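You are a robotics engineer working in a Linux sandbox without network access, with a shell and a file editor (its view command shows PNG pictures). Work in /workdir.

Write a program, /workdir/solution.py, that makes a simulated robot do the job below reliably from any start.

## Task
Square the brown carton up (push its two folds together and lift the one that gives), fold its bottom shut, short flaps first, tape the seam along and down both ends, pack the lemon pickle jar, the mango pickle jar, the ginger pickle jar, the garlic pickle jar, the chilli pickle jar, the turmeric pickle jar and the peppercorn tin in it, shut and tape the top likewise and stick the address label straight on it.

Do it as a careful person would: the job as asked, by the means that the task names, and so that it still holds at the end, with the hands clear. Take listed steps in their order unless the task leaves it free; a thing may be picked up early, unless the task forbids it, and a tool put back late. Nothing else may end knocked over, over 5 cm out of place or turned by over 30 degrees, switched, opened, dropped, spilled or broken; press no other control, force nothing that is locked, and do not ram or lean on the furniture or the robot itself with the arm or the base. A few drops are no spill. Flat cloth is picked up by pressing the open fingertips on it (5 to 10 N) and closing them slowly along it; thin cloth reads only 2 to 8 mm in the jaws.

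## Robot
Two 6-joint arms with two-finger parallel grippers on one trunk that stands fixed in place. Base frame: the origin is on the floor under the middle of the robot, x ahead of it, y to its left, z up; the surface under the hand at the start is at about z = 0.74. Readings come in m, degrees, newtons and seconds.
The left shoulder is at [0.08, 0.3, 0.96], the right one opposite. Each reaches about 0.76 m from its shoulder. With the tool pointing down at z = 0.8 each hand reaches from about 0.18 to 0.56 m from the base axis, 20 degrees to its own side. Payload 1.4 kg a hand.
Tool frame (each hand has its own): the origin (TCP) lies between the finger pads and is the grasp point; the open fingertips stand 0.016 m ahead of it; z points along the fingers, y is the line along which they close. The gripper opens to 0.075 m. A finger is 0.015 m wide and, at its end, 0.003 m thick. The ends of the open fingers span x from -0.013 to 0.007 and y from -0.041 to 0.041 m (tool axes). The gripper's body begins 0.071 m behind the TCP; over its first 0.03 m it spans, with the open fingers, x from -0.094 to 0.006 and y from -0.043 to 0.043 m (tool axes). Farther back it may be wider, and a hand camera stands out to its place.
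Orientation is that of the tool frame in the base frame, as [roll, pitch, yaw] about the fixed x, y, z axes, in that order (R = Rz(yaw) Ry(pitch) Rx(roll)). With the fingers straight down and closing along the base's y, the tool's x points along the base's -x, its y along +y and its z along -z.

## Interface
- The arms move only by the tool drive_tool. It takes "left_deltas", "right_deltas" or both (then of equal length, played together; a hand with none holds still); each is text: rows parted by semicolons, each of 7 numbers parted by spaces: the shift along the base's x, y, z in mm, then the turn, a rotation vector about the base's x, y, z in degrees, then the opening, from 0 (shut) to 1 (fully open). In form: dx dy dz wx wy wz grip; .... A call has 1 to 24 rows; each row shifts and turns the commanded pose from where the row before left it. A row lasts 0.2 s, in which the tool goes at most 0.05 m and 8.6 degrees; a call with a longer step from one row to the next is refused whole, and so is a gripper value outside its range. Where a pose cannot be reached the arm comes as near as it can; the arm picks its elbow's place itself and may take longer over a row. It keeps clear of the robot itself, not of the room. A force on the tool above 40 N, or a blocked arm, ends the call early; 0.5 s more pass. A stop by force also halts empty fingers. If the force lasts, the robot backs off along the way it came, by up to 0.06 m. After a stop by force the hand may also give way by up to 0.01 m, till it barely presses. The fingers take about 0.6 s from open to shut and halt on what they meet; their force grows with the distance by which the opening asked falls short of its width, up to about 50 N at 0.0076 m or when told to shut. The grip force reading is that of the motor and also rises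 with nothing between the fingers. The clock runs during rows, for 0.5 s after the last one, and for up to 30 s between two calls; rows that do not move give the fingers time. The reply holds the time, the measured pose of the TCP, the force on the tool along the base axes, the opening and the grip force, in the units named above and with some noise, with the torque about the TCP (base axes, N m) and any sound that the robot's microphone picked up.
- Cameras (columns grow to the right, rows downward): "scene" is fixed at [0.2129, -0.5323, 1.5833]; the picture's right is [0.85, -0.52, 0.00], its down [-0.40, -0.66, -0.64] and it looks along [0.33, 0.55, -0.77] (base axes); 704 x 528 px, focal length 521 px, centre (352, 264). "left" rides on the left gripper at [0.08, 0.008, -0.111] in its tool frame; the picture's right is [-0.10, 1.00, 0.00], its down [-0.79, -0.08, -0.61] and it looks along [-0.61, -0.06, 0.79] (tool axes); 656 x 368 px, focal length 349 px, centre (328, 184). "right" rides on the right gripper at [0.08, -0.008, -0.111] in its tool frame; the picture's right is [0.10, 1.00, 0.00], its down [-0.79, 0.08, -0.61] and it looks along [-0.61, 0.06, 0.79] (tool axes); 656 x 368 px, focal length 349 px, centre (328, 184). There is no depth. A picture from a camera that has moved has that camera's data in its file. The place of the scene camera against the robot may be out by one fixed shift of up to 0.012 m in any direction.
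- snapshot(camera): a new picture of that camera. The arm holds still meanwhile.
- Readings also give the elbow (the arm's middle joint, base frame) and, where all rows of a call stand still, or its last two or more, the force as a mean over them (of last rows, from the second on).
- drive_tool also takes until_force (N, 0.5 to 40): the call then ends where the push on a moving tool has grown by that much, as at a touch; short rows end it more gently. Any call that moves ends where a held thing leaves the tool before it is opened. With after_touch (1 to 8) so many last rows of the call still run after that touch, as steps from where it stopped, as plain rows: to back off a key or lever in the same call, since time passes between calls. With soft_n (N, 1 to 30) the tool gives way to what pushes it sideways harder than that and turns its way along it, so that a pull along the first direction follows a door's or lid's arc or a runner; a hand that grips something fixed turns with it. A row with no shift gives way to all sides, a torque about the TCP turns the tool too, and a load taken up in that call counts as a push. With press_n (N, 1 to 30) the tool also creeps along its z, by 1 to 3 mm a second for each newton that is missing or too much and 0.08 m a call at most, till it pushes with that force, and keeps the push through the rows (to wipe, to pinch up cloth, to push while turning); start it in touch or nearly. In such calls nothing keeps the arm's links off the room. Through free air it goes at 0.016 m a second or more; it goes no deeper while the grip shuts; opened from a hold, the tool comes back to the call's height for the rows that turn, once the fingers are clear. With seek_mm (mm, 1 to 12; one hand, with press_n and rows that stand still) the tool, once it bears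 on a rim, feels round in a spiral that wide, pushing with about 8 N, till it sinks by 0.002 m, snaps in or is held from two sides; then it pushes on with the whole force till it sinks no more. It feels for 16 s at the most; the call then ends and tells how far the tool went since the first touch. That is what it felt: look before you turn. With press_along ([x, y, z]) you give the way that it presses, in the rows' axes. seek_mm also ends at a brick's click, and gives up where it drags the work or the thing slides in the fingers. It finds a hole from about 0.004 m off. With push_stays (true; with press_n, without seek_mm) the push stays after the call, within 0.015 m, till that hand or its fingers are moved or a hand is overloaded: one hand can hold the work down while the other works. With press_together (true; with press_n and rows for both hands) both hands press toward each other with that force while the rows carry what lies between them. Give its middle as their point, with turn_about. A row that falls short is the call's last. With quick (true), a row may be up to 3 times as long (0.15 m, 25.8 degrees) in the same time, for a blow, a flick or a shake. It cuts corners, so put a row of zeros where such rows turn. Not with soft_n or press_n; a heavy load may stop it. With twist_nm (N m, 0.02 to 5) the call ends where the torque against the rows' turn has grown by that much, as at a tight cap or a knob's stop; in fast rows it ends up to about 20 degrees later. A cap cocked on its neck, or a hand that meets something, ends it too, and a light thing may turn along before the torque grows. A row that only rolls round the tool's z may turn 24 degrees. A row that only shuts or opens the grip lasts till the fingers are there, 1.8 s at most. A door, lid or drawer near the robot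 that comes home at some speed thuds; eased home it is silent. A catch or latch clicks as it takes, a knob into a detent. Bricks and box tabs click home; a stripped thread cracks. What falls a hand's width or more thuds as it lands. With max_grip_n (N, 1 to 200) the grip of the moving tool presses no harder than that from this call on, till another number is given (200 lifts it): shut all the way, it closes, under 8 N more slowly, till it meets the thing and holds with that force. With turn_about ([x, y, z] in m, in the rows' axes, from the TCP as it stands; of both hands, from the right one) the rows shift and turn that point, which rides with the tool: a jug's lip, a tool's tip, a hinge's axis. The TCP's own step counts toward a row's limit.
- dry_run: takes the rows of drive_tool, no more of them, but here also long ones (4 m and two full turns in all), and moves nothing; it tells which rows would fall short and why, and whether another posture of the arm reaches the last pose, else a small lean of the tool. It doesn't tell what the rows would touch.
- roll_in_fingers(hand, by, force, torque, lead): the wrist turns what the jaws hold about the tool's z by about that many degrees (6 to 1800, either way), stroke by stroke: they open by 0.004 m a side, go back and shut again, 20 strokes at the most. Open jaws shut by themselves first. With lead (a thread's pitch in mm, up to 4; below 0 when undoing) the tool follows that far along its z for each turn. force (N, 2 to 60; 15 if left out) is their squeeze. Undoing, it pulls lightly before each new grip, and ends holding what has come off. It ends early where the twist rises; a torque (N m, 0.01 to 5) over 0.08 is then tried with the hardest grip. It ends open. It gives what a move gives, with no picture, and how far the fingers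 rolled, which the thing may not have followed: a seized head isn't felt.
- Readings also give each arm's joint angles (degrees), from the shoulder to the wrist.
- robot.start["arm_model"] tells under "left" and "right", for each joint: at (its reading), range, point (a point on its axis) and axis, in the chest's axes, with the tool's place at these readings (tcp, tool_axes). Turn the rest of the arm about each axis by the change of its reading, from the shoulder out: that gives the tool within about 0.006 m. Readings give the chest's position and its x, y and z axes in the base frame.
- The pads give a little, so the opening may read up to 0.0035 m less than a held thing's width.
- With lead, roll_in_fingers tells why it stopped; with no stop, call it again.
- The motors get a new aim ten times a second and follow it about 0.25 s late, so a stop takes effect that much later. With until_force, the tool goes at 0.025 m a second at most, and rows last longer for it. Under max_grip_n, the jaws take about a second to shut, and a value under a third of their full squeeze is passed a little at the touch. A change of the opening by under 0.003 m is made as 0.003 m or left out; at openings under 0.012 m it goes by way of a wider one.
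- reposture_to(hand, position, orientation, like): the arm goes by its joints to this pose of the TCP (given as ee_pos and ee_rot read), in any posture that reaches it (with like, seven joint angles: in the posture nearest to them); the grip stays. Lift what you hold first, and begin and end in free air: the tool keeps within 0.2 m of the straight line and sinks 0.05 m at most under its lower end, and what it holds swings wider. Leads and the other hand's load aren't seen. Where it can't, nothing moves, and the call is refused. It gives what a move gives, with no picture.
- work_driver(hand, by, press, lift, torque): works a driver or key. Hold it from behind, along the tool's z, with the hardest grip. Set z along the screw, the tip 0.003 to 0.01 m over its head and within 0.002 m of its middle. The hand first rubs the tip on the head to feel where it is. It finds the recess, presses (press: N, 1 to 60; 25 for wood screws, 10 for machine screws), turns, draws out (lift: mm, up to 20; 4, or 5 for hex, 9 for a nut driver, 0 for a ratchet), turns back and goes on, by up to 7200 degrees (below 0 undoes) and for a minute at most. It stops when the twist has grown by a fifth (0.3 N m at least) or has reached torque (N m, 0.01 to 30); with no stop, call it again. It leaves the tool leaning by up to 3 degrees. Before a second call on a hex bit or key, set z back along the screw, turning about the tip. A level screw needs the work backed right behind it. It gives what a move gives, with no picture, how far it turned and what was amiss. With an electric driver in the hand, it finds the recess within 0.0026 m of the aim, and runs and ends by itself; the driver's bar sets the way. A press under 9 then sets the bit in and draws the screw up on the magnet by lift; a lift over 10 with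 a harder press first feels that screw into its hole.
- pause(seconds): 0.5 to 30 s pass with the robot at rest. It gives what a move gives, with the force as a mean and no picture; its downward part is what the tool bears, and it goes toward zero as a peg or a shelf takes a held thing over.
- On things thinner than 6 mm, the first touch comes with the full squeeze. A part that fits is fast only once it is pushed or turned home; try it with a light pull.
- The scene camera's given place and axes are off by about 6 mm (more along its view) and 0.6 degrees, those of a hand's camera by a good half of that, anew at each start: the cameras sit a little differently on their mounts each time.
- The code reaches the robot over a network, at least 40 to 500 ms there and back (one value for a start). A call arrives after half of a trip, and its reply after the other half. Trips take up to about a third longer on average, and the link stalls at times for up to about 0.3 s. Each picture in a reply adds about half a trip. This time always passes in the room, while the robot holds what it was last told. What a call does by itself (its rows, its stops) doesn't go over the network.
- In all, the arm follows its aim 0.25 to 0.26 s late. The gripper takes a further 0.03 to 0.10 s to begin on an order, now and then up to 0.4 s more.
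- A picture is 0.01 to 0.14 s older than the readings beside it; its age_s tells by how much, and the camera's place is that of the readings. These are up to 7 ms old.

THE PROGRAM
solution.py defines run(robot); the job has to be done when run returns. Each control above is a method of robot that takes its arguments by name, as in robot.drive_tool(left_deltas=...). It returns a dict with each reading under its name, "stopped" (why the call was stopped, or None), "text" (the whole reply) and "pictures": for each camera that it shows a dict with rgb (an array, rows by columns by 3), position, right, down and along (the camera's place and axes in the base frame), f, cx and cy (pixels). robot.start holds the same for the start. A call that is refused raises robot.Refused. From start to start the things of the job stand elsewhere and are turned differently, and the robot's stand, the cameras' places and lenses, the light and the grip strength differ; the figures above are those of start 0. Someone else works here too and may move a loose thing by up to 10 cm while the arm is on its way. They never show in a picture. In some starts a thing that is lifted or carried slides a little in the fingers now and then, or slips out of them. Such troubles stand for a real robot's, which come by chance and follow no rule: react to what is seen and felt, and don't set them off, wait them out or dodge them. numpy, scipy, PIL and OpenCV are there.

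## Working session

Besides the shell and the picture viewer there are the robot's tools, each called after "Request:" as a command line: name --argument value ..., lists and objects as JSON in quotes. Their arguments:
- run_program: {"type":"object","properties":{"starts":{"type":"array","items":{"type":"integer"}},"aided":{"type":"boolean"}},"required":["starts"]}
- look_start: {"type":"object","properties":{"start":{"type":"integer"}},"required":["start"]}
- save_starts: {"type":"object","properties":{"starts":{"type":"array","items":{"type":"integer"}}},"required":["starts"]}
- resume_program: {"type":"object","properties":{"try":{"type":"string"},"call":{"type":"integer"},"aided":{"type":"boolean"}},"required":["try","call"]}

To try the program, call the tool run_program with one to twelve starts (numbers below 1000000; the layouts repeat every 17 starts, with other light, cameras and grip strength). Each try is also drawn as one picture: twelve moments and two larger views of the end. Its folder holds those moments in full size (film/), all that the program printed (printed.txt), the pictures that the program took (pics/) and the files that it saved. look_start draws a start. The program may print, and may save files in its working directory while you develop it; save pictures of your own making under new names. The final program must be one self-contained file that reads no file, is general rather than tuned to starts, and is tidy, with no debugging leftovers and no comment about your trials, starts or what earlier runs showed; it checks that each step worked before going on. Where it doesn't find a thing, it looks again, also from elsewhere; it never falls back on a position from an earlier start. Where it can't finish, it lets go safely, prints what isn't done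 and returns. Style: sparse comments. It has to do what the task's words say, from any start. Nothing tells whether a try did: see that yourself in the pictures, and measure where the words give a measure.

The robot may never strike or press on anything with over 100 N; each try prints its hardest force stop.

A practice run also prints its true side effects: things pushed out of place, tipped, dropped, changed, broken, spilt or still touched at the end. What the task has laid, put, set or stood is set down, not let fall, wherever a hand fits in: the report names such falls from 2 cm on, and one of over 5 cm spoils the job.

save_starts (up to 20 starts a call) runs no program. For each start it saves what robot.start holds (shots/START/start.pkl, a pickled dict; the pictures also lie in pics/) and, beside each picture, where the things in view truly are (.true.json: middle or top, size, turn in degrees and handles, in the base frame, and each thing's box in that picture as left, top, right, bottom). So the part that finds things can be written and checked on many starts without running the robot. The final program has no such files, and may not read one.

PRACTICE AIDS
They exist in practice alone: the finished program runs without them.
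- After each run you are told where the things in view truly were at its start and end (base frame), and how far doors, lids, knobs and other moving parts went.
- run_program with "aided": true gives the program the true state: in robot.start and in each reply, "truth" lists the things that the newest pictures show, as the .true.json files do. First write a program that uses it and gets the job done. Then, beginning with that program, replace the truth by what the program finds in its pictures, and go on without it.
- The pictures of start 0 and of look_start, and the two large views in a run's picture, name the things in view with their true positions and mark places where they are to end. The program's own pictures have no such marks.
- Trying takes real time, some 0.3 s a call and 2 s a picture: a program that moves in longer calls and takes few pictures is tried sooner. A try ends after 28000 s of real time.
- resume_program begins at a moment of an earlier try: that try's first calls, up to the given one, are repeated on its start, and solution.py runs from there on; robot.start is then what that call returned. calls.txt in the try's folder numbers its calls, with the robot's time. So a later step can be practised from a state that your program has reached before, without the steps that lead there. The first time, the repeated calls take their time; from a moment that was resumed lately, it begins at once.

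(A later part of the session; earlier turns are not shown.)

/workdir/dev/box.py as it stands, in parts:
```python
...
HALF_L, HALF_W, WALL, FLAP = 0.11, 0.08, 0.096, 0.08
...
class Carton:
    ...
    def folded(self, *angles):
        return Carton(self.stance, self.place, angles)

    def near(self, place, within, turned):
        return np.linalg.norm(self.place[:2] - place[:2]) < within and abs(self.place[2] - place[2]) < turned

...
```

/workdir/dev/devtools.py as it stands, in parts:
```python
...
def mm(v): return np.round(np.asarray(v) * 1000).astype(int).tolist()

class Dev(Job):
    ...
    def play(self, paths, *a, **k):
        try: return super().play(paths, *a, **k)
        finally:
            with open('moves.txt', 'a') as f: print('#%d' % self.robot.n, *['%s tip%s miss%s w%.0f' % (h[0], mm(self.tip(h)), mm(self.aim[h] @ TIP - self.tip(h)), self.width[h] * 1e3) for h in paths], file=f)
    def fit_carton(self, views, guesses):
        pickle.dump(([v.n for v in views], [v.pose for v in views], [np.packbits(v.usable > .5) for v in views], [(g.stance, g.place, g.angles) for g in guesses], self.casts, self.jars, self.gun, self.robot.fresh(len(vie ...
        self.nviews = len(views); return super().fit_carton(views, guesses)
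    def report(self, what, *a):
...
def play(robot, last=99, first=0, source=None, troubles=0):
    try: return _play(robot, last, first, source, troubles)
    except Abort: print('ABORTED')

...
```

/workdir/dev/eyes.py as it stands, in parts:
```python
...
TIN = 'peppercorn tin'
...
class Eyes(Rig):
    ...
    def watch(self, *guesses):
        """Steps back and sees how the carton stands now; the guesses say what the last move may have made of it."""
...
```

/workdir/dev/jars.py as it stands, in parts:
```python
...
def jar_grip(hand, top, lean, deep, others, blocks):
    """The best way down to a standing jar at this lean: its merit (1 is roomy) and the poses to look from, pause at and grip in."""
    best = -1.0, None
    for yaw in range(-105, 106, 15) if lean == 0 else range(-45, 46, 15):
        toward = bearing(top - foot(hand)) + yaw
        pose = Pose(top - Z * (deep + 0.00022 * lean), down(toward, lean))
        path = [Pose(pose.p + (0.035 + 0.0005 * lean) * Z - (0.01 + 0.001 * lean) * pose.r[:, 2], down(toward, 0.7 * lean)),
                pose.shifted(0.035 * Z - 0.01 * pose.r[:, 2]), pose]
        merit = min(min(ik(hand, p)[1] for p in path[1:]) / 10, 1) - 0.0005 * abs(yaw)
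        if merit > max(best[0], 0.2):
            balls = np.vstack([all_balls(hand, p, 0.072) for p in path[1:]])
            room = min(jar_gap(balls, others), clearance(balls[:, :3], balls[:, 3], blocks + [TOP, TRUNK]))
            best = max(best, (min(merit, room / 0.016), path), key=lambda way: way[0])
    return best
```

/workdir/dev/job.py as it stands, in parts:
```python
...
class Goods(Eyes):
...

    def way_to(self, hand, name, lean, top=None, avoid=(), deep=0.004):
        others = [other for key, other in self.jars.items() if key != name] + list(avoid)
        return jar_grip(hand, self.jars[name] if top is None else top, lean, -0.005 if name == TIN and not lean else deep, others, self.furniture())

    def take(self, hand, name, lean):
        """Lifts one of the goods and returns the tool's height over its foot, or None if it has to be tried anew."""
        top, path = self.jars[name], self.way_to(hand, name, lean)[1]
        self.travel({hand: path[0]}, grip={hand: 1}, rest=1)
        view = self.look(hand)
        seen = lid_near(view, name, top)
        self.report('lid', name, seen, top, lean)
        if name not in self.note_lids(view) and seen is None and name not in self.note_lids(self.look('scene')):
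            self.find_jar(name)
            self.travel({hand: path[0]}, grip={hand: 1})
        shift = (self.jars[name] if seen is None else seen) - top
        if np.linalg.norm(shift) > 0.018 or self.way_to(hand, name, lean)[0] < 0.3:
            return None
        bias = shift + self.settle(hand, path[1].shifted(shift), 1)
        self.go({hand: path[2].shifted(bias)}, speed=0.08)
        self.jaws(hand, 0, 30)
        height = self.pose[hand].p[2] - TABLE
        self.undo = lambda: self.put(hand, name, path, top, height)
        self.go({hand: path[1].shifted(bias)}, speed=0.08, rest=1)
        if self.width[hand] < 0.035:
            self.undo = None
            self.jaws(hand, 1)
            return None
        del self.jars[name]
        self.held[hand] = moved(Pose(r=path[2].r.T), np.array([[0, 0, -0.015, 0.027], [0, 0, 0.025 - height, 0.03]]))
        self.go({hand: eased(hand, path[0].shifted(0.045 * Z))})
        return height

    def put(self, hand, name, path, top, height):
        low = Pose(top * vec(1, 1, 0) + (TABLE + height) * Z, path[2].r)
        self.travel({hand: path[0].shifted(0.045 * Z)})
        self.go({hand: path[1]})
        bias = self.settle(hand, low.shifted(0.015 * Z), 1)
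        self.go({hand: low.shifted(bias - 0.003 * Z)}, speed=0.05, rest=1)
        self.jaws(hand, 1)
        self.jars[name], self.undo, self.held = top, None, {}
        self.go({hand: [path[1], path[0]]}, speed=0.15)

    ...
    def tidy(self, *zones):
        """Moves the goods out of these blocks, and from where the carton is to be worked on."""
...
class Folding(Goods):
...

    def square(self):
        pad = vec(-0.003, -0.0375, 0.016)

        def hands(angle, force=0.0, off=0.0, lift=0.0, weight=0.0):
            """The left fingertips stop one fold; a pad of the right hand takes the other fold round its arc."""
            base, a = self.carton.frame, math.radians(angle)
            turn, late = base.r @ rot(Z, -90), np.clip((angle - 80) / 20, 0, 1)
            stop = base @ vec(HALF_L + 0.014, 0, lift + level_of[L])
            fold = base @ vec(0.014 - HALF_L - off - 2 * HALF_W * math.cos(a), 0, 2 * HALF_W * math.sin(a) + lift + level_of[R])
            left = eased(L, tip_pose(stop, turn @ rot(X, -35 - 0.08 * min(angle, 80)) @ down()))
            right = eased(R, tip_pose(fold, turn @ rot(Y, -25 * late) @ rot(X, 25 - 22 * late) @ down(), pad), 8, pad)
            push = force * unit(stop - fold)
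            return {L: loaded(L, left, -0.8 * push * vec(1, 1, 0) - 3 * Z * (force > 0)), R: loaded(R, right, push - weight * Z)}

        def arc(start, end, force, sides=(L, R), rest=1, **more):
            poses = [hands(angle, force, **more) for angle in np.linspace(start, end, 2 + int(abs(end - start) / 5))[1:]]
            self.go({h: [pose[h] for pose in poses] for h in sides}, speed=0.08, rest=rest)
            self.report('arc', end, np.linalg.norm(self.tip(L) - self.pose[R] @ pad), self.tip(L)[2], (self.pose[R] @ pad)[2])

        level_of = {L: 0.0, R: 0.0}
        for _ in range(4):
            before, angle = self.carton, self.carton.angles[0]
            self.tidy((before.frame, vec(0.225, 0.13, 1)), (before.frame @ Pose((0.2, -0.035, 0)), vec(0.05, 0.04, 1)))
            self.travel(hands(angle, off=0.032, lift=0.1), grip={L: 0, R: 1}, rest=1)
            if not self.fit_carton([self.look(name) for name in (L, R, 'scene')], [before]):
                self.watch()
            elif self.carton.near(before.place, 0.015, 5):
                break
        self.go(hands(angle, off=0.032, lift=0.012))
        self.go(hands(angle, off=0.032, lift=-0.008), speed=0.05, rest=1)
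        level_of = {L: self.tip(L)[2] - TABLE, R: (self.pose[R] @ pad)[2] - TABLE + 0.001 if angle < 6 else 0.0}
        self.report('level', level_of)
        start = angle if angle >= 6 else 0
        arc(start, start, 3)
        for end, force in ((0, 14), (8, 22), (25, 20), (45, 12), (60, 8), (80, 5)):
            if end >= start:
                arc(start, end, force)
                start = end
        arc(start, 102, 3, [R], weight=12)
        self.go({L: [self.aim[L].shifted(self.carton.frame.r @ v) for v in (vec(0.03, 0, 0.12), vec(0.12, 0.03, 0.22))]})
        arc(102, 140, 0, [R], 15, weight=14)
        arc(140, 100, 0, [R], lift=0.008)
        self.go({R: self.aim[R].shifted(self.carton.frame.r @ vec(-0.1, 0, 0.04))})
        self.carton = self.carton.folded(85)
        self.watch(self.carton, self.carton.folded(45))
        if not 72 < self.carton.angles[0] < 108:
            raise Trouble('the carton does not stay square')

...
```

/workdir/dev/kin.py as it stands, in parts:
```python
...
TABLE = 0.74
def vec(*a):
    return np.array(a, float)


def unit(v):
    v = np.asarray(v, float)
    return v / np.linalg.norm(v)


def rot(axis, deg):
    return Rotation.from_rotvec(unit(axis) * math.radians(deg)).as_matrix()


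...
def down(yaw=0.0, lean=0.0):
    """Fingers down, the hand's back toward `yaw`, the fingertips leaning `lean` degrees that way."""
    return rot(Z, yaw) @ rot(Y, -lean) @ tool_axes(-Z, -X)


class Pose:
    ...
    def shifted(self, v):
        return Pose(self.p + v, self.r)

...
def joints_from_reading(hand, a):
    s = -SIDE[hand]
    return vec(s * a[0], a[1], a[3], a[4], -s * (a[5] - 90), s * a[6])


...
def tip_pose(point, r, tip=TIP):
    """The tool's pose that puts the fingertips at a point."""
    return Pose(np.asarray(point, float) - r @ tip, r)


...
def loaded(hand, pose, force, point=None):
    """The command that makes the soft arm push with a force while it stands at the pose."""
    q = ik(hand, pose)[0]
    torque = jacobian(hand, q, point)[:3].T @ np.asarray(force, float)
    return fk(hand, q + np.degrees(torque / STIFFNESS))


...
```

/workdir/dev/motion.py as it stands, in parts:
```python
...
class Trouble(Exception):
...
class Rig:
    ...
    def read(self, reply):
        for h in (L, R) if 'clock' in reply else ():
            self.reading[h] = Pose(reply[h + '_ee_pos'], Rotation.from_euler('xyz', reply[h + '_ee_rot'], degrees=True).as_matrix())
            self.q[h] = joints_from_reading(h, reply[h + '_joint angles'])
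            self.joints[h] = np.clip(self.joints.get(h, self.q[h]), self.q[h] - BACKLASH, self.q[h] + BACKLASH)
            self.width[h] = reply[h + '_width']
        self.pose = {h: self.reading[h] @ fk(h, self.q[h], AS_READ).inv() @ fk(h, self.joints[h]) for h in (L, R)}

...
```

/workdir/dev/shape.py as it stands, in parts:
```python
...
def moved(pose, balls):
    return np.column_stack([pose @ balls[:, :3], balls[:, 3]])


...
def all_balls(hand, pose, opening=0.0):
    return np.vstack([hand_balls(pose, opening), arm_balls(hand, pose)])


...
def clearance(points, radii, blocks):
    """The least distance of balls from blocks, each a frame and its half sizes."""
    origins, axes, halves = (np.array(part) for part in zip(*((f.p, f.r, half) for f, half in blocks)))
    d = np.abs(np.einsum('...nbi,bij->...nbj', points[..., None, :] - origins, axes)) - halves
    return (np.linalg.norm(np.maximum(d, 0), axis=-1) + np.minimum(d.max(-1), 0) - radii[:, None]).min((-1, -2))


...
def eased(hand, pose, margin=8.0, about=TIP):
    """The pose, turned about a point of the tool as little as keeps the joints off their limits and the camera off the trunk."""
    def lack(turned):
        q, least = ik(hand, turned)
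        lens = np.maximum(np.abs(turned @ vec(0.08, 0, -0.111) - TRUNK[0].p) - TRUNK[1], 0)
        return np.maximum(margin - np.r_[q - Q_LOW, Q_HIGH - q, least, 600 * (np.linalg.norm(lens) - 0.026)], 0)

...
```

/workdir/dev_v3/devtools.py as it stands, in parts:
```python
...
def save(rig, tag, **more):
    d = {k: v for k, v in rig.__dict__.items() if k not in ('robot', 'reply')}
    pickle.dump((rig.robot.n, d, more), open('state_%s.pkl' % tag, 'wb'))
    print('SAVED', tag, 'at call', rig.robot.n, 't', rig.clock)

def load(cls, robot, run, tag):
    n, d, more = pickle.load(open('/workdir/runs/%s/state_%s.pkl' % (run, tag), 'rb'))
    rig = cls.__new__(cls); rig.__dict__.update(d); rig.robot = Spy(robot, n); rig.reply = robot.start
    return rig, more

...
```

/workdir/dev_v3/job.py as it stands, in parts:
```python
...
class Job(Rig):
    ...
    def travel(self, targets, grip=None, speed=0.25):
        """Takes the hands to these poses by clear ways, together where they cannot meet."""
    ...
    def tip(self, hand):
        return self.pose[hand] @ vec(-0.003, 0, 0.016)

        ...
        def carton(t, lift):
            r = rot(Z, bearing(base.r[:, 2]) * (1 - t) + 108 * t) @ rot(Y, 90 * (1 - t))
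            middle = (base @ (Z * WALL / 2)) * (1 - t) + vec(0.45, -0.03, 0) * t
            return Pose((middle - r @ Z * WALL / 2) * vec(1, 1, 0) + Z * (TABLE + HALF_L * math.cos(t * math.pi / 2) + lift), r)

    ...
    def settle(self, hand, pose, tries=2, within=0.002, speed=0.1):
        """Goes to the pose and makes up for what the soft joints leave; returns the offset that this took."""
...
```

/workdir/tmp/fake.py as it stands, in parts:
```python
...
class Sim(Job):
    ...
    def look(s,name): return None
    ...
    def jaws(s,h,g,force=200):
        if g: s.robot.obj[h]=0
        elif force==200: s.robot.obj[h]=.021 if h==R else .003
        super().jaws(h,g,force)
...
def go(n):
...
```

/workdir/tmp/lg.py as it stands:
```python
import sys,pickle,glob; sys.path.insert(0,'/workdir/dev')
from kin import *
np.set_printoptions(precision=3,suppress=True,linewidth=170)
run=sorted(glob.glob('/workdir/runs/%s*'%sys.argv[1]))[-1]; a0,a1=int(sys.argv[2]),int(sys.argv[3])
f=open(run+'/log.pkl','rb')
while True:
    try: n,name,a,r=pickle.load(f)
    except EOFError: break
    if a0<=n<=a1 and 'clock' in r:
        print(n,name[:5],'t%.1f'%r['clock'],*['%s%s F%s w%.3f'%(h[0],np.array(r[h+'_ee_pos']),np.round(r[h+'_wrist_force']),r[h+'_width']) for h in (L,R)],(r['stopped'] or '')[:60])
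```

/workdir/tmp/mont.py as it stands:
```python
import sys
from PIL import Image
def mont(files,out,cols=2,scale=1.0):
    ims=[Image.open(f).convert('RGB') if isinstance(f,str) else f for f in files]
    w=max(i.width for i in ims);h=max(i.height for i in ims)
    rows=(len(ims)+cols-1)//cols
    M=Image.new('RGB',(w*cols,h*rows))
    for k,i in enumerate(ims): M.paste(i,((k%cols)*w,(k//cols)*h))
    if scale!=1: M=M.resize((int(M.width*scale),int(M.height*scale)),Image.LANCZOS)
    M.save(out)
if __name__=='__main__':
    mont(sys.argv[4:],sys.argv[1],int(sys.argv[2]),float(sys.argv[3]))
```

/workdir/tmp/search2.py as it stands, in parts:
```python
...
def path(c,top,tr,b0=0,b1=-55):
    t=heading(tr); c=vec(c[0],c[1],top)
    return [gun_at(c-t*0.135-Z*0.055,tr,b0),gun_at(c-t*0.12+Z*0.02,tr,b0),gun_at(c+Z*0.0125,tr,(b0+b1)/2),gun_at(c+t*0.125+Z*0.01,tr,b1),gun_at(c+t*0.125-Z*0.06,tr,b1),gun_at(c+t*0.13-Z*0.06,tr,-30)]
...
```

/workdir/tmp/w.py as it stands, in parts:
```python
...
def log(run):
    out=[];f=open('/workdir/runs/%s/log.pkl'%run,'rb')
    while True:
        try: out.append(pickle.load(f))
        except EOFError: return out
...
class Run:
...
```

```bash
cd /workdir; cat runs/083_start13/notes.txt | cut -c1-170; echo; cat runs/083_start3/notes.txt | cut -c1-260; echo; cat runs/083_start0/notes.txt | cut -c1-200; tail -12 runs/083_start0/moves.txt
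```

```text
== 0 look the table over: call 0 t 0
#19 carton lying [427, 59] [92.  1.] share 0.98 ERR [-3, 0] -0.1 true [2.]
#19 gun [391, -337] 0 share 0.83 ERR [1, 0] 0.0
#19 label [699, -261] 0 share 0.83 ERR [-1, -1] 0.5
== 1 square the carton up: call 19 t 28
#22 lid chilli lean 36 was [-2, -1] now [-5, 1]
#38 lid ginger lean 0 was [-2, 1] now [-3, 0]
#54 lid lemon  lean 0 was [-2, 1] now [-3, 0]
#71 carton lying [426, 59] [92.  2.] share 0.99 ERR [-4, 0] 0.3 true [2.]
#73 level {'left': np.float64(0.0005505296866616938), 'right': np.float64(0.00815117593899306)}
#75 arc 0 0.3778 0.7408 0.7475 moved [3, 11] [2.]
#77 arc 0 0.3731 0.7415 0.7495 moved [4, 12] [3.]
#79 arc 8 0.3675 0.742 0.7708 moved [2, 14] [10.]
#81 arc 25 0.3577 0.7419 0.8227 moved [2, 14] [30.]
#83 arc 45 0.3421 0.7412 0.8644 moved [2, 14] [49.]
#85 arc 60 0.3222 0.7408 0.888 moved [1, 13] [65.]
#87 arc 80 0.2912 0.741 0.9032 moved [1, 13] [82.]
#89 arc 102 0.2329 0.741 0.8974 moved [1, 9] [111.]
#92 arc 140 0.2781 0.9579 0.8756 moved [-8, -52] [135.]
#94 arc 100 0.3103 0.9582 0.9125 moved [-2, -3] [95.]
#99 carton lying [420, 58] [87. 91.] share 0.97 ERR [-4, 2] -0.1 true [91.]
== 2 stand it bottom up: call 99 t 157
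#102 flap 0.0027
#111 carton bottom up [432, -56] [128.   6. -31.   0.  -6.] share 0.97 ERR [-6, 2] 1.7 true [-0.  0.  0. -5.]
#122 carton bottom up [456, -48] [128.   4. -35.   0.  -7.] share 0.97 ERR [-3, -2] 0.4 true [ 0.  0.  0. -5.]
== 3 lay the tape gun ready: call 122 t 199
#125 gun [391, -340] 0 share 0.94 ERR [1, -3] 0.5
#128 handle 0.0218
#135 gun [418, -397] 65 share 0.91 ERR [4, -2] 0.0
== end: call 135 t 219

== 0 look the table over: call 0 t 0
#19 carton lying [363, 53] [123.   1.] share 0.99 ERR [-2, 0] -0.5 true [2.]
#19 gun [340, -388] 0 share 0.78 ERR [0, -1] 0.0
#19 label [665, -341] -0 share 0.83 ERR [-2, -1] -0.2
== 1 square the carton up: call 19 t 24
#22 lid lemon  lean 46 was [-1, -2] now [2, -2]
#38 lid ginger lean 0 was [0, 1] now [1, 0]
#53 lid mango  lean 0 was [0, 2] now [0, 2]
#69 carton lying [364, 55] [122.   2.] share 0.99 ERR [-1, 2] -0.6 true [2.]
  [71] {'left hand out of reach, approached as far as the arm can': "row 1 (row 1: the arm would meet the robot's body; short by 0.004 m and 0.0 degrees)"}
  [72] {'left hand out of reach, approached as far as the arm can': "row 1 (row 1: the arm would meet the robot's body; short by 0.016 m and 1.0 degrees)"}
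  [73] {'left hand out of reach, approached as far as the arm can': "row 1 (row 1: the arm would meet the robot's body; short by 0.017 m and 1.0 degrees)"}
#73 level {'left': np.float64(0.0026737472949245333), 'right': np.float64(0.002692573145514631)}
  [74] {'left hand out of reach, approached as far as the arm can': "row 1 (row 1: the arm would meet the robot's body; short by 0.007 m and 1.0 degrees)"}
  [75] {'left hand out of reach, approached as far as the arm can': "row 1 (row 1: the arm would meet the robot's body; short by 0.008 m and 1.0 degrees)"}
  [76] {'left hand out of reach, approached as far as the arm can': "row 1 (row 1: the arm would meet the robot's body; short by 0.008 m and 1.0 degrees)"}
  [77] {'left hand out of reach, approached as far as the arm can': "row 1 (row 1: the arm would meet the robot's body; short by 0.006 m and 1.0 degrees)"}
#78 arc 0 0.3748 0.7425 0.7436 moved [-7, 10] [2.]
#80 arc 0 0.3688 0.7424 0.7435 moved [-9, 11] [2.]
#82 arc 8 0.3646 0.743 0.7555 moved [-9, 12] [2.]
#84 arc 25 0.3162 0.7425 0.8099 moved [-11, 13] [2.]
#86 arc 45 0.3145 0.7416 0.8566 moved [-10, 17] [2.]
#88 arc 60 0.3147 0.7412 0.8782 moved [-15, 23] [2.]
  [89] {'left hand out of reach, approached as far as the arm can': "row 1 (row 1: the arm would meet the robot's body; short by 0.004 m and 1.0 degrees)"}
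#91 arc 80 0.3144 0.7401 0.9032 moved [-18, 27] [2.]
!! #92 stopped in row 10 (right hand): the force on the tool passed its limit at 43 N (the readings are from after the stop); the commanded pose is now the measured one [171, 149]

== 0 look the table over: call 0 t 0
#19 carton lying [398, 11] [102.   2.] share 0.98 ERR [-3, -3] 0.1 true [2.]
#19 gun [339, -394] 1 share 0.82 ERR [-1, -7] 1.0
#19 label [766, -310] 26 share 0.84 ERR [0, -6] 1.8
== 1 square the carton up: call 19 t 26
#22 lid chilli lean 36 was [-3, -4] now [0, -2]
!! #28 stopped in row 3 (left hand): the held thing left the tool; the commanded pose is now the measured one [155, 92, 92, 69, 36]
#6 l tip[308, 103, 1034] miss[2, -1, 2] w0 r tip[309, -151, 1037] miss[1, 1, -1] w0
#10 l tip[357, 141, 1086] miss[1, 0, 3] w0 r tip[407, -345, 934] miss[0, 1, 3] w0
#13 l tip[448, 190, 935] miss[2, 1, 2] w0 r tip[511, -303, 1037] miss[-1, 1, 0] w0
#16 l tip[358, 154, 1035] miss[0, 1, 2] w0 r tip[501, -353, 982] miss[2, -1, 2] w0
#20 r tip[408, -390, 1089] miss[2, -1, 1] w0
#21 l tip[603, 71, 870] miss[0, 4, 5] w75
#23 l tip[625, 72, 825] miss[3, 2, 5] w75
#24 l tip[629, 74, 832] miss[2, 1, 2] w75
#25 l tip[633, 73, 787] miss[4, 1, 4] w75
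#26 l tip[633, 74, 787] miss[4, 0, 4] w48
#27 l tip[624, 79, 818] miss[8, -4, 16] w47
#28 l tip[606, 78, 919] miss[0, 0, 0] w24
```

```bash
cd /workdir/tmp; cat > t.py <<'E'
from w import *
for run in sorted(glob.glob('/workdir/runs/08[0-3]_*')):
    run=os.path.basename(run)
    try: lg=log(run)
    except Exception: continue
    for n,name,a,r in lg:
        for k,v in r.items():
            if 'reach' in k and 'body' in v:
                h=k.split()[0]; P=Pose(r[h+'_ee_pos'],Rotation.from_euler('xyz',r[h+'_ee_rot'],degrees=True).as_matrix())
                lens=P@vec(0.08,0,-0.111); b=all_balls(h,P,r[h+'_width'])
                d=[clearance(x[None,:3],x[None,3],[TRUNK]) for x in b]; i=int(np.argmin(d))
                print(run,n,h,mm(lens),'lens gap',mm(np.linalg.norm(np.maximum(np.abs(lens-TRUNK[0].p)-TRUNK[1],0))),'min ball',i,len(b),mm(d[i]),v[-36:])
E
python t.py
```

```text
081_start3 72 left [180, 174, 873] lens gap 20 min ball 54 66 0 y; short by 0.003 m and 0.0 degrees)
083_start3 71 left [194, 173, 854] lens gap 34 min ball 54 66 14 y; short by 0.004 m and 0.0 degrees)
083_start3 72 left [194, 173, 852] lens gap 34 min ball 54 66 14 y; short by 0.016 m and 1.0 degrees)
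083_start3 73 left [194, 173, 852] lens gap 34 min ball 54 66 14 y; short by 0.017 m and 1.0 degrees)
083_start3 74 left [194, 173, 852] lens gap 34 min ball 54 66 14 y; short by 0.007 m and 1.0 degrees)
083_start3 75 left [194, 173, 852] lens gap 34 min ball 54 66 14 y; short by 0.008 m and 1.0 degrees)
083_start3 76 left [192, 174, 852] lens gap 32 min ball 54 66 12 y; short by 0.008 m and 1.0 degrees)
083_start3 77 left [192, 174, 852] lens gap 32 min ball 54 66 12 y; short by 0.006 m and 1.0 degrees)
083_start3 89 left [192, 184, 848] lens gap 32 min ball 54 66 12 y; short by 0.004 m and 1.0 degrees)
```

```bash
cd /workdir; for r in 080_start0 081_start0 081_start13 081_start16 083_start16; do echo $r; grep -E "lid|!!" runs/$r/notes.txt | cut -c1-150; done; grep -A12 "^#21 " runs/081_start0/moves.txt; grep -A12 "^#21 " runs/083_start13/moves.txt;  grep -A12 "^#21 " runs/083_start3/moves.txt; cd tmp; python lg.py 083_start0 25 29 | cut -c1-330; python w.py 083_start0 3 0.7 22 29 31
```

```text
080_start0
#22 lid chilli lean 36 was [-3, -3] now [4, -4]
#38 lid lemon  lean 0 was [-3, -1] now None
#45 lid lemon  lean 0 was [-3, -1] now None
#52 lid lemon  lean 0 was [-3, -1] now None
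#59 lid lemon  lean 0 was [-3, -1] now None
#66 lid lemon  lean 0 was [-3, -1] now None
#73 lid lemon  lean 0 was [-3, -1] now None
#80 lid lemon  lean 0 was [-3, -1] now None
#87 lid lemon  lean 0 was [-3, -1] now None
#94 lid lemon  lean 0 was [-3, -1] now None
#101 lid lemon  lean 0 was [-3, -1] now None
#108 lid lemon  lean 0 was [-3, -1] now None
#115 lid lemon  lean 0 was [-3, -1] now None
#122 lid lemon  lean 0 was [-3, -1] now None
#129 lid lemon  lean 0 was [-3, -1] now None
#136 lid lemon  lean 0 was [-3, -1] now None
#143 lid lemon  lean 0 was [-3, -1] now None
#150 lid lemon  lean 0 was [-3, -1] now None
#157 lid lemon  lean 0 was [-3, -1] now None
#164 lid lemon  lean 0 was [-3, -1] now None
!! #168 the goods stay in the way [153, 93]
#180 lid lemon  lean 0 was [-3, -1] now None
#187 lid lemon  lean 0 was [-3, -1] now None
#194 lid lemon  lean 0 was [-3, -1] now None
#201 lid lemon  lean 0 was [-3, -1] now None
#208 lid lemon  lean 0 was [-3, -1] now None
#215 lid lemon  lean 0 was [-3, -1] now None
#222 lid lemon  lean 0 was [-3, -1] now None
#229 lid lemon  lean 0 was [-3, -1] now None
#236 lid lemon  lean 0 was [-3, -1] now None
#243 lid lemon  lean 0 was [-3, -1] now None
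#250 lid lemon  lean 0 was [-3, -1] now None
#257 lid lemon  lean 0 was [-3, -1] now None
#264 lid lemon  lean 0 was [-3, -1] now None
#271 lid lemon  lean 0 was [-3, -1] now None
#278 lid lemon  lean 0 was [-3, -1] now None
#285 lid lemon  lean 0 was [-3, -1] now None
#292 lid lemon  lean 0 was [-3, -1] now None
#299 lid lemon  lean 0 was [-3, -1] now None
#306 lid lemon  lean 0 was [-3, -1] now None
#313 lid lemon  lean 0 was [-3, -1] now None
!! #317 the goods stay in the way [153, 93]
#329 lid lemon  lean 0 was [-3, -1] now None
#336 lid lemon  lean 0 was [-3, -1] now None
#343 lid lemon  lean 0 was [-3, -1] now None
#350 lid lemon  lean 0 was [-3, -1] now None
#357 lid lemon  lean 0 was [-3, -1] now None
#364 lid lemon  lean 0 was [-3, -1] now None
#371 lid lemon  lean 0 was [-3, -1] now None
#378 lid lemon  lean 0 was [-3, -1] now None
#385 lid lemon  lean 0 was [-3, -1] now None
#392 lid lemon  lean 0 was [-3, -1] now None
#399 lid lemon  lean 0 was [-3, -1] now None
#406 lid lemon  lean 0 was [-3, -1] now None
#413 lid lemon  lean 0 was [-3, -1] now None
#420 lid lemon  lean 0 was [-3, -1] now None
#427 lid lemon  lean 0 was [-3, -1] now None
#434 lid lemon  lean 0 was [-3, -1] now None
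#441 lid lemon  lean 0 was [-3, -1] now None
#448 lid lemon  lean 0 was [-3, -1] now None
#455 lid lemon  lean 0 was [-3, -1] now None
#462 lid lemon  lean 0 was [-3, -1] now None
!! #466 the goods stay in the way [153, 93]
081_start0
#22 lid chilli lean 36 was [-3, -4] now [0, -3]
#38 lid lemon  lean 0 was [-2, -1] now [-2, -1]
!! #81 the carton does not stay square [179]
081_start13
#22 lid chilli lean 36 was [-2, -1] now [-4, 0]
!! #28 stopped in row 3 (left hand): the held thing left the tool; the commanded pose is now the measured one [154, 92, 92, 69, 36]
081_start16
#22 lid pepper lean 54 was [0, -3] now [4, -5]
#38 lid chilli lean 0 was [2, 1] now [2, 0]
#54 lid turmer lean 0 was [1, 2] now [1, 1]
!! #59 stopped in row 4 (left hand): the held thing left the tool; the commanded pose is now the measured one [154, 92, 92, 69, 29]
083_start16
#22 lid pepper lean 54 was [1, -4] now [4, -6]
#37 lid chilli lean 0 was [1, 1] now [2, 0]
#53 lid turmer lean 0 was [1, 2] now [2, 0]
!! #87 stopped in row 12 (right hand): the force on the tool passed its limit at 43 N (the readings are from after the stop); the commanded pose is no
#21 l tip[588, 26, 875] miss[1, 2, 1] w75
#23 l tip[604, 17, 826] miss[3, 2, 4] w75
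#24 l tip[607, 18, 832] miss[2, 2, 1] w75
#25 l tip[611, 17, 788] miss[3, 1, 2] w75
#26 l tip[610, 17, 784] miss[4, 0, 7] w49
#27 l tip[601, 22, 818] miss[8, -2, 16] w49
#28 l tip[582, 32, 910] miss[7, -4, 10] w49
#29 l tip[432, 394, 911] miss[6, 1, 9] w49
#30 l tip[449, 399, 820] miss[12, 2, 10] w49
#31 l tip[455, 400, 790] miss[12, 3, 9] w49
#32 l tip[466, 403, 796] miss[10, 2, 10] w49
#33 l tip[468, 404, 784] miss[8, 1, 4] w49
#34 l tip[468, 404, 784] miss[8, 1, 4] w75
#21 l tip[622, -2, 880] miss[1, 2, 0] w74
#23 l tip[654, -18, 825] miss[4, 1, 3] w74
#24 l tip[659, -18, 831] miss[2, 2, 1] w74
#25 l tip[665, -21, 788] miss[2, 2, 2] w74
#26 l tip[668, -23, 789] miss[0, 4, 0] w45
#27 l tip[652, -13, 810] miss[9, -2, 22] w45
#28 l tip[617, 3, 912] miss[6, -3, 14] w45
#29 l tip[477, 411, 918] miss[5, 3, 8] w45
#30 l tip[493, 444, 819] miss[5, 2, 10] w45
#31 l tip[493, 447, 794] miss[8, 5, 10] w45
#32 l tip[500, 452, 802] miss[7, 4, 11] w45
#33 l tip[502, 453, 789] miss[6, 3, 6] w45
#34 l tip[505, 453, 790] miss[2, 4, 4] w75
25 drive t42.8 l[0.622 0.074 0.803] F[-8.  4.  1.] w0.075 r[ 0.395 -0.396  1.098] F[ 1. -0.  1.] w0.000 
26 drive t44.7 l[0.622 0.074 0.803] F[-4.  1.  2.] w0.048 r[ 0.394 -0.396  1.098] F[ 2. -1.  1.] w0.000 
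27 drive t46.2 l[0.613 0.077 0.836] F[-1.  1. -3.] w0.047 r[ 0.394 -0.397  1.098] F[0. 0. 0.] w0.000 
28 drive t48.1 l[0.595 0.075 0.937] F[-4.  2. -1.] w0.024 r[ 0.395 -0.396  1.098] F[-0.  1. -1.] w0.000 stopped in row 3 (left hand): the held thing left the tool; 
[22, 29, 31]grep: runs/081_start0/moves.txt: No such file or directory
```

View /workdir/tmp/m.png

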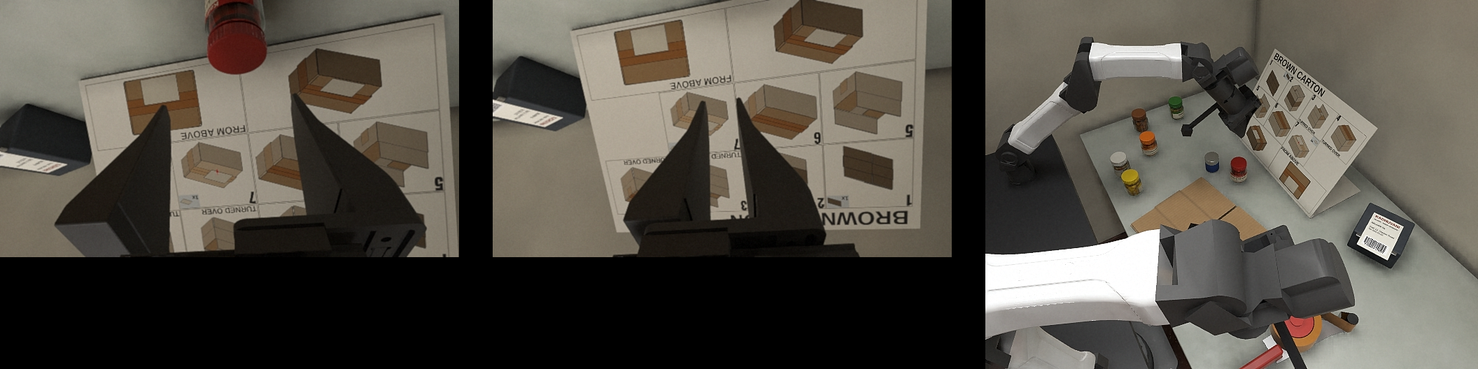

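```bash
cd /workdir; python - <<'E'
from PIL import Image
import json,glob
b=Image.open('runs/085_start16/pics/101_right.png')
m=Image.new('RGB',(1400,600))
m.paste(b.crop((530,150,656,270)).resize((630,600),Image.LANCZOS),(0,0))
f=sorted(glob.glob('runs/083_start0/pics/*left.png'))
a=Image.open(f[-2]); m.paste(a.crop((260,0,414,120)).resize((770,600),Image.LANCZOS),(630,0)); m.save('tmp/m.png')
for t in json.load(open('shots/0/pics/000_scene.true.json')):
    if 'jar' in t['name'] or 'tin' in t['name']: print({k:v for k,v in t.items() if k!='box'})
E
```

```text
Traceback (most recent call last):
  File "<stdin>", line 9, in <module>
TypeError: string indices must be integers, not 'str'
```

View /workdir/tmp/m.png

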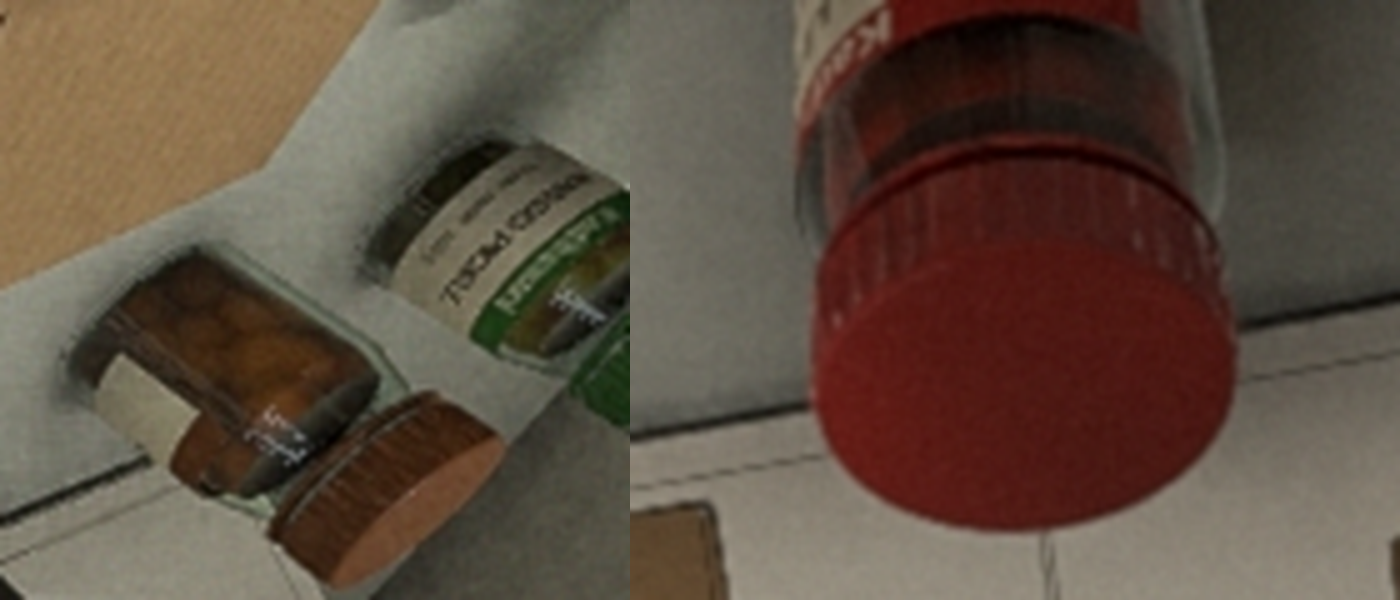

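```bash
cd /workdir/tmp; cat > t.py <<'E'
from w import *
j=json.load(open('/workdir/shots/0/pics/000_scene.true.json'))
for t in j['things'] if 'things' in j else list(j.values())[0]:
    if 'jar' in t['name'] or 'tin' in t['name']: print({k:v for k,v in t.items() if k!='box'})
for run in sorted(glob.glob('/workdir/runs/08[0-3]_*')):
    run=os.path.basename(run)
    try: r_=Run(run)
    except Exception as e: continue
    lg=r_.log; T={}
    for i,(n,name,a,r) in enumerate(lg):
        T.update({t['name']:t for t in r.get('truth',[])})
        if a.get('max_grip_n')==30:
            h=L if 'left_deltas' in a else R; P=fk(h,joints_from_reading(h,r[h+'_joint angles'])); tip=P@TIP
            nm=min((k for k in T if 'goal' not in k and ('jar' in k or 'tin' in k) and 'centre' in T[k]),key=lambda k:np.linalg.norm(P.p[:2]-T[k]['centre'][:2])); c=vec(*T[nm]['centre'])
            f=unit(-P.r[:,0]*vec(1,1,0)); s=np.cross(Z,f)
            ws=[x[3].get(h+'_width') for x in lg[i:i+6]]
            print(run,n,nm[:6],'lean %.0f'%np.degrees(np.arccos(-P.r[2,2])),'tip fwd,side,depth',mm([(tip-c)@f,(tip-c)@s,2*c[2]-0.74-tip[2]]),[round(w*1e3,1) for w in ws if w],'F',r[h+'_gripper_force'],[x[3]['stopped'][:45] for x in lg[i:i+6] if x[3].get('stopped')])
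E
python t.py
```

```text
{'name': 'lemon pickle jar', 'centre': [0.308, 0.204, 0.775], 'size': [0.05, 0.05, 0.07], 'yaw': 126.0, 'tilt': 0, 'foot_top_z': [0.74, 0.81]}
{'name': 'mango pickle jar', 'centre': [0.564, 0.45, 0.775], 'size': [0.05, 0.05, 0.07], 'yaw': 49.0, 'tilt': 0, 'foot_top_z': [0.74, 0.81]}
{'name': 'ginger pickle jar', 'centre': [0.432, 0.452, 0.775], 'size': [0.05, 0.05, 0.07], 'yaw': 179.0, 'tilt': 0, 'foot_top_z': [0.74, 0.81]}
{'name': 'garlic pickle jar', 'centre': [0.304, 0.289, 0.775], 'size': [0.05, 0.05, 0.07], 'yaw': 35.0, 'tilt': 0, 'foot_top_z': [0.74, 0.81]}
{'name': 'chilli pickle jar', 'centre': [0.623, 0.077, 0.775], 'size': [0.05, 0.05, 0.07], 'yaw': -30.0, 'tilt': 0, 'foot_top_z': [0.74, 0.81]}
{'name': 'turmeric pickle jar', 'centre': [0.412, 0.331, 0.775], 'size': [0.05, 0.05, 0.07], 'yaw': 7.0, 'tilt': 0, 'foot_top_z': [0.74, 0.81]}
{'name': 'peppercorn tin', 'centre': [0.55, 0.165, 0.766], 'size': [0.043, 0.043, 0.052], 'yaw': -175.0, 'tilt': 0, 'foot_top_z': [0.74, 0.792]}
080_start0 26 chilli lean 37 tip fwd,side,depth [20, -2, 4] [45.6, 45.6, 45.6, 45.6, 45.6, 45.6] F 28.6 []
080_start13 26 chilli lean 37 tip fwd,side,depth [18, -1, 22] [45.5, 45.2, 45.2, 45.0, 45.0, 45.0] F 26.0 []
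080_start16 235 pepper lean 57 tip fwd,side,depth [32, -3, 18] [40.6, 40.6, 40.6, 40.6, 40.6, 40.6] F 27.4 []
080_start3 26 lemon  lean 49 tip fwd,side,depth [34, -1, 16] [43.9, 43.9, 43.9, 43.9, 43.9, 43.9] F 28.0 []
080_start7 26 pepper lean 37 tip fwd,side,depth [27, -1, 26] [40.4, 40.4, 40.4, 40.4, 40.4, 40.4] F 29.2 []
080_start7 42 chilli lean 37 tip fwd,side,depth [22, 1, 13] [45.2, 45.2, 45.2, 45.2, 45.2, 45.2] F 27.2 []
080_start9 26 chilli lean 37 tip fwd,side,depth [23, -4, 21] [45.1, 45.0, 44.9, 44.7, 44.7, 44.7] F 26.2 []
080_start9 42 mango  lean 15 tip fwd,side,depth [27, -5, 23] [43.2, 43.0, 43.0, 43.0, 43.0, 43.0] F 26.3 []
080_start9 193 pepper lean 59 tip fwd,side,depth [34, -7, 16] [40.6, 40.6, 40.6, 40.6, 40.6, 40.6] F 26.7 []
080_start9 485 ginger lean 1 tip fwd,side,depth [6, -4, 19] [46.0, 46.0, 46.0, 45.7, 45.7, 45.7] F 26.7 []
081_start0 26 chilli lean 37 tip fwd,side,depth [18, 0, 4] [44.8, 44.8, 44.8, 44.8, 44.8, 44.8] F 27.8 []
081_start0 42 lemon  lean 0 tip fwd,side,depth [1, -2, 14] [46.0, 46.0, 46.0, 45.6, 45.6, 45.6] F 29.1 []
081_start13 26 chilli lean 37 tip fwd,side,depth [11, 1, 9] [45.8, 45.8, 20.9] F 26.2 ['stopped in row 3 (left hand): the held thing ']
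081_start16 26 pepper lean 55 tip fwd,side,depth [24, 1, 19] [41.0, 41.0, 41.0, 41.0, 41.0, 41.0] F 27.6 []
081_start16 42 chilli lean 1 tip fwd,side,depth [5, 0, 19] [45.8, 45.8, 45.8, 45.8, 45.8, 45.8] F 30.3 []
081_start16 58 turmer lean 0 tip fwd,side,depth [9, 1, 13] [45.6, 26.2] F 28.2 ['stopped in row 4 (left hand): the held thing ']
081_start3 26 lemon  lean 46 tip fwd,side,depth [15, 0, 28] [48.3, 48.3, 48.3, 48.3, 48.3, 48.3] F 28.2 []
081_start3 42 ginger lean 1 tip fwd,side,depth [6, -1, 17] [45.9, 45.9, 45.9, 45.9, 45.9, 45.9] F 26.5 []
081_start3 58 mango  lean 1 tip fwd,side,depth [3, 0, 16] [45.9, 45.9, 45.9, 45.9, 45.9, 45.9] F 25.6 []
081_start7 26 pepper lean 36 tip fwd,side,depth [14, 1, 31] [41.6, 41.6, 41.6, 41.6, 41.6, 41.6] F 30.2 []
081_start7 42 chilli lean 37 tip fwd,side,depth [18, 4, 8] [45.6, 45.6, 45.6, 45.6, 45.6, 45.6] F 28.9 []
081_start7 58 turmer lean 1 tip fwd,side,depth [8, 3, 18] [45.6, 45.6, 45.6, 45.6, 45.6, 45.6] F 28.0 []
081_start7 74 lemon  lean 0 tip fwd,side,depth [8, 2, 14] [46.0, 46.0, 46.0, 46.0, 46.0, 46.0] F 28.8 []
081_start7 90 garlic lean 0 tip fwd,side,depth [9, 3, 16] [45.6, 45.6, 45.6, 45.6, 45.6, 45.6] F 29.2 []
081_start7 106 mango  lean 0 tip fwd,side,depth [8, 1, 18] [46.0, 46.0, 46.0, 46.0, 46.0, 46.0] F 29.7 []
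081_start9 26 chilli lean 36 tip fwd,side,depth [11, -3, 29] [48.8, 48.8, 48.8, 48.8, 48.8, 48.8] F 31.4 []
081_start9 42 mango  lean 14 tip fwd,side,depth [17, -2, 28] [46.0, 45.9, 45.9, 45.9, 45.9, 45.9] F 31.7 []
081_start9 58 ginger lean 1 tip fwd,side,depth [4, -3, 20] [46.0, 46.0, 46.0, 46.0, 46.0, 46.0] F 27.0 []
081_start9 74 turmer lean 1 tip fwd,side,depth [4, -3, 20] [46.0, 46.0, 46.0, 46.0, 46.0, 45.7] F 26.6 []
081_start9 89 lemon  lean 1 tip fwd,side,depth [6, -3, 17] [46.0, 46.0, 46.0, 46.0, 46.0, 46.0] F 26.1 []
081_start9 105 pepper lean 36 tip fwd,side,depth [11, -4, 25] [42.0, 42.0, 42.0, 42.0, 41.8, 41.7] F 26.6 []
081_start9 121 pepper lean 1 tip fwd,side,depth [5, -2, 8] [41.7, 41.7, 41.7, 41.7, 41.7, 41.7] F 26.4 []
083_start0 26 chilli lean 36 tip fwd,side,depth [10, 2, 24] [47.9, 47.1, 23.9] F 27.7 ['stopped in row 3 (left hand): the held thing ']
083_start13 26 chilli lean 35 tip fwd,side,depth [4, 1, 27] [48.8, 48.8, 48.8, 48.8, 48.8, 48.8] F 26.4 []
083_start13 42 ginger lean 1 tip fwd,side,depth [-3, 1, 25] [46.0, 46.0, 45.9, 46.0, 45.9, 45.9] F 26.5 []
083_start13 58 lemon  lean 1 tip fwd,side,depth [-2, -1, 23] [45.8, 45.8, 45.8, 45.8, 45.8, 45.8] F 27.0 []
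083_start16 25 pepper lean 55 tip fwd,side,depth [23, -2, 25] [41.3, 41.3, 41.3, 41.3, 41.3, 41.3] F 27.9 []
083_start16 41 chilli lean 1 tip fwd,side,depth [1, -1, 23] [45.8, 45.8, 45.8, 45.8, 45.8, 45.8] F 29.5 []
083_start16 57 turmer lean 1 tip fwd,side,depth [2, 2, 22] [45.8, 45.8, 45.8, 45.8, 45.8, 45.8] F 28.7 []
083_start3 26 lemon  lean 46 tip fwd,side,depth [21, 1, 21] [44.9, 44.9, 44.9, 44.9, 44.9, 44.9] F 25.5 []
083_start3 41 ginger lean 1 tip fwd,side,depth [0, -1, 24] [45.9, 45.9, 45.9, 45.9, 45.9, 45.9] F 26.8 []
083_start3 56 mango  lean 1 tip fwd,side,depth [-2, 0, 24] [45.9, 45.9, 45.9, 45.9, 45.9, 45.9] F 26.9 []
```

```bash
cd /workdir; cp -r dev dev_v4; python - <<'E'
import re
def sub(f,a,b):
    s=open(f).read(); assert s.count(a)==1,(f,a,s.count(a)); open(f,'w').write(s.replace(a,b))
sub('dev/shape.py','np.linalg.norm(lens) - 0.026','np.linalg.norm(lens) - 0.036')
sub('dev/jars.py','(deep + 0.00022 * lean)','(deep + 0.0001 * lean)')
sub('dev/job.py','avoid=(), deep=0.004):','avoid=()):')
sub('dev/job.py','-0.005 if name == TIN and not lean else deep','-0.005 if name == TIN and not lean else 0.003')
sub('dev/job.py','''        self.go({hand: path[1].shifted(bias)}, speed=0.08, rest=1)
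        if self.width[hand] < 0.035:
            self.undo = None
            self.jaws(hand, 1)
            return None
        del self.jars[name]
        self.held[hand] = moved(Pose(r=path[2].r.T), np.array([[0, 0, -0.015, 0.027], [0, 0, 0.025 - height, 0.03]]))
        self.go({hand: eased(hand, path[0].shifted(0.045 * Z))})
        return height
''','''        try:
            self.go({hand: [loaded(hand, path[2].shifted(bias + up * Z), 2 * Z) for up in (0.01, 0.09)]}, speed=0.07, rest=1)
        except Trouble:
            if self.width[hand] > 0.035:
                raise
        if self.width[hand] < 0.035:
            self.undo = None
            self.jaws(hand, 1)
            return None
        del self.jars[name]
        self.held[hand] = moved(Pose(r=path[2].r.T), np.array([[0, 0, -0.015, 0.027], [0, 0, 0.025 - height, 0.03]]))
        return height
''')
sub('dev/job.py','''        self.travel({hand: path[0].shifted(0.045 * Z)})
        self.go({hand: path[1]})
        bias = self.settle(hand, low.shifted(0.015 * Z), 1)
''','''        self.travel({hand: low.shifted(0.1 * Z)})
        bias = self.settle(hand, low.shifted(0.02 * Z), 1, 0.15)
''')
s=open('dev/job.py').read(); a=s.index('    def square(self):'); b=s.index('        arc(start, 102, 3')
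s=s[:a]+'''    def square(self):
        """The flat carton only gives to a push that meets the free fold right at its crease, 9 mm over the table."""
        pad = vec(-0.003, -0.0375, 0.016)

        def hands(angle, force=0.0, off=0.0, lift=0.0, weight=0.0):
            """The left fingertips stop one fold; a pad of the right hand takes the other fold round its arc."""
            base, a = self.carton.frame, math.radians(angle)
            turn, late, aside = base.r @ rot(Z, -90), np.clip((angle - 80) / 20, 0, 1), np.clip((base @ (HALF_L * X))[0] - 0.35, -0.035, 0)
            stop = base @ vec(HALF_L + 0.014, aside, lift + level_of[L])
            fold = base @ vec(0.014 - HALF_L - off - 2 * HALF_W * math.cos(a), aside, 2 * HALF_W * math.sin(a) + lift + level_of[R])
            left = eased(L, tip_pose(stop, turn @ rot(X, -35 - 0.08 * min(angle, 80)) @ down()))
            right = eased(R, tip_pose(fold, turn @ rot(Y, -25 * late) @ rot(X, 25 - 22 * late) @ down(), pad), 8, pad)
            push = force * unit(stop - fold)
            return {L: loaded(L, left, -0.8 * push * vec(1, 1, 0) - 3 * Z * (force > 0)), R: loaded(R, right, push - weight * Z)}

        def arc(start, end, force, sides=(L, R), rest=1, **more):
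            poses = [hands(angle, force, **more) for angle in np.linspace(start, end, 2 + int(abs(end - start) / 5))[1:]]
            self.go({h: [pose[h] for pose in poses] for h in sides}, speed=0.08, rest=rest)
            self.report('arc', end, np.linalg.norm(self.tip(L) - self.pose[R] @ pad), self.tip(L)[2], (self.pose[R] @ pad)[2])
            return np.linalg.norm(self.tip(L) - self.pose[R] @ pad)

        def buckle(height):
            self.go(hands(0, off=0.032, lift=0.012))
            self.go(hands(0, off=0.032, lift=-0.008), speed=0.05, rest=1)
            level_of[L], crease = self.tip(L)[2] - TABLE, (self.pose[R] @ pad)[2] + height
            level_of[R] = crease - TABLE - 0.001
            for _ in range(5):
                self.go(hands(0, off=0.026), speed=0.05)
                self.go(hands(0, 2), speed=0.04, rest=1)
                miss = crease - (self.pose[R] @ pad)[2]
                self.report('miss', miss)
                if abs(miss) < 0.0016:
                    break
                level_of[R] += 0.7 * miss
            flat = arc(0, 0, 12)
            level_of[R] -= 0.004
            for start, end, force in ((0, 8, 18), (8, 14, 24), (14, 25, 18)):
                arc(start, end, force)
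            if 0.014 < flat - arc(25, 45, 12) < 0.045:
                return True
            arc(45, 0, 8)
            self.go(hands(0, off=0.032), speed=0.08)
            return False

        heights = [0.009, 0.0105, 0.008, 0.0095]
        for _ in range(8):
            before, angle, level_of = self.carton, self.carton.angles[0], {L: 0.0, R: 0.0}
            self.tidy((before.frame, vec(0.225, 0.13, 1)), (before.frame @ Pose((0.2, -0.035, 0)), vec(0.05, 0.04, 1)))
            self.travel(hands(angle, off=0.032, lift=0.1), grip={L: 0, R: 1}, rest=1)
            if not self.fit_carton([self.look(name) for name in (L, R, 'scene')], [before]):
                self.watch(before.folded(40))
            elif self.carton.near(before.place, 0.015, 5) and angle > 12:
                self.go(hands(angle, off=0.032))
                break
            elif self.carton.near(before.place, 0.015, 5) and heights and buckle(heights.pop(0)):
                angle = 45
                break
        else:
            raise Trouble('the flat carton does not give')
        for end, force in ((angle, 8), (60, 8), (80, 5)):
            if end >= angle:
                arc(angle, end, force)
                angle = end
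        start = angle
'''+s[b:]
s=s.replace('''        start = angle
        arc(start, 102, 3''','''        arc(angle, 102, 3''')
open('dev/job.py','w').write(s)
E
OMP_NUM_THREADS=1 timeout 550 python tmp/fake.py 0 3 7 16 2>&1 | tail -20 | cut -c1-200
cat > solution.py <<'E'
import sys; sys.path.insert(0,'/workdir/dev')
from devtools import *
def run(robot): play(robot)
E
```

```text
0 cpu 2 robot 169 ch36 le0 | FAIL square the carton up: the flat carton does not give [193]
3 cpu 2 robot 234 le54 gi0 ma0 | FAIL square the carton up: the flat carton does not give [193]
7 cpu 2 robot 240 pe36 ch36 tu0 le0 ga0 ma0 | FAIL square the carton up: the flat carton does not give [193]
16 cpu 2 robot 218 pe54 ch0 tu0 | FAIL square the carton up: the flat carton does not give [193]
```

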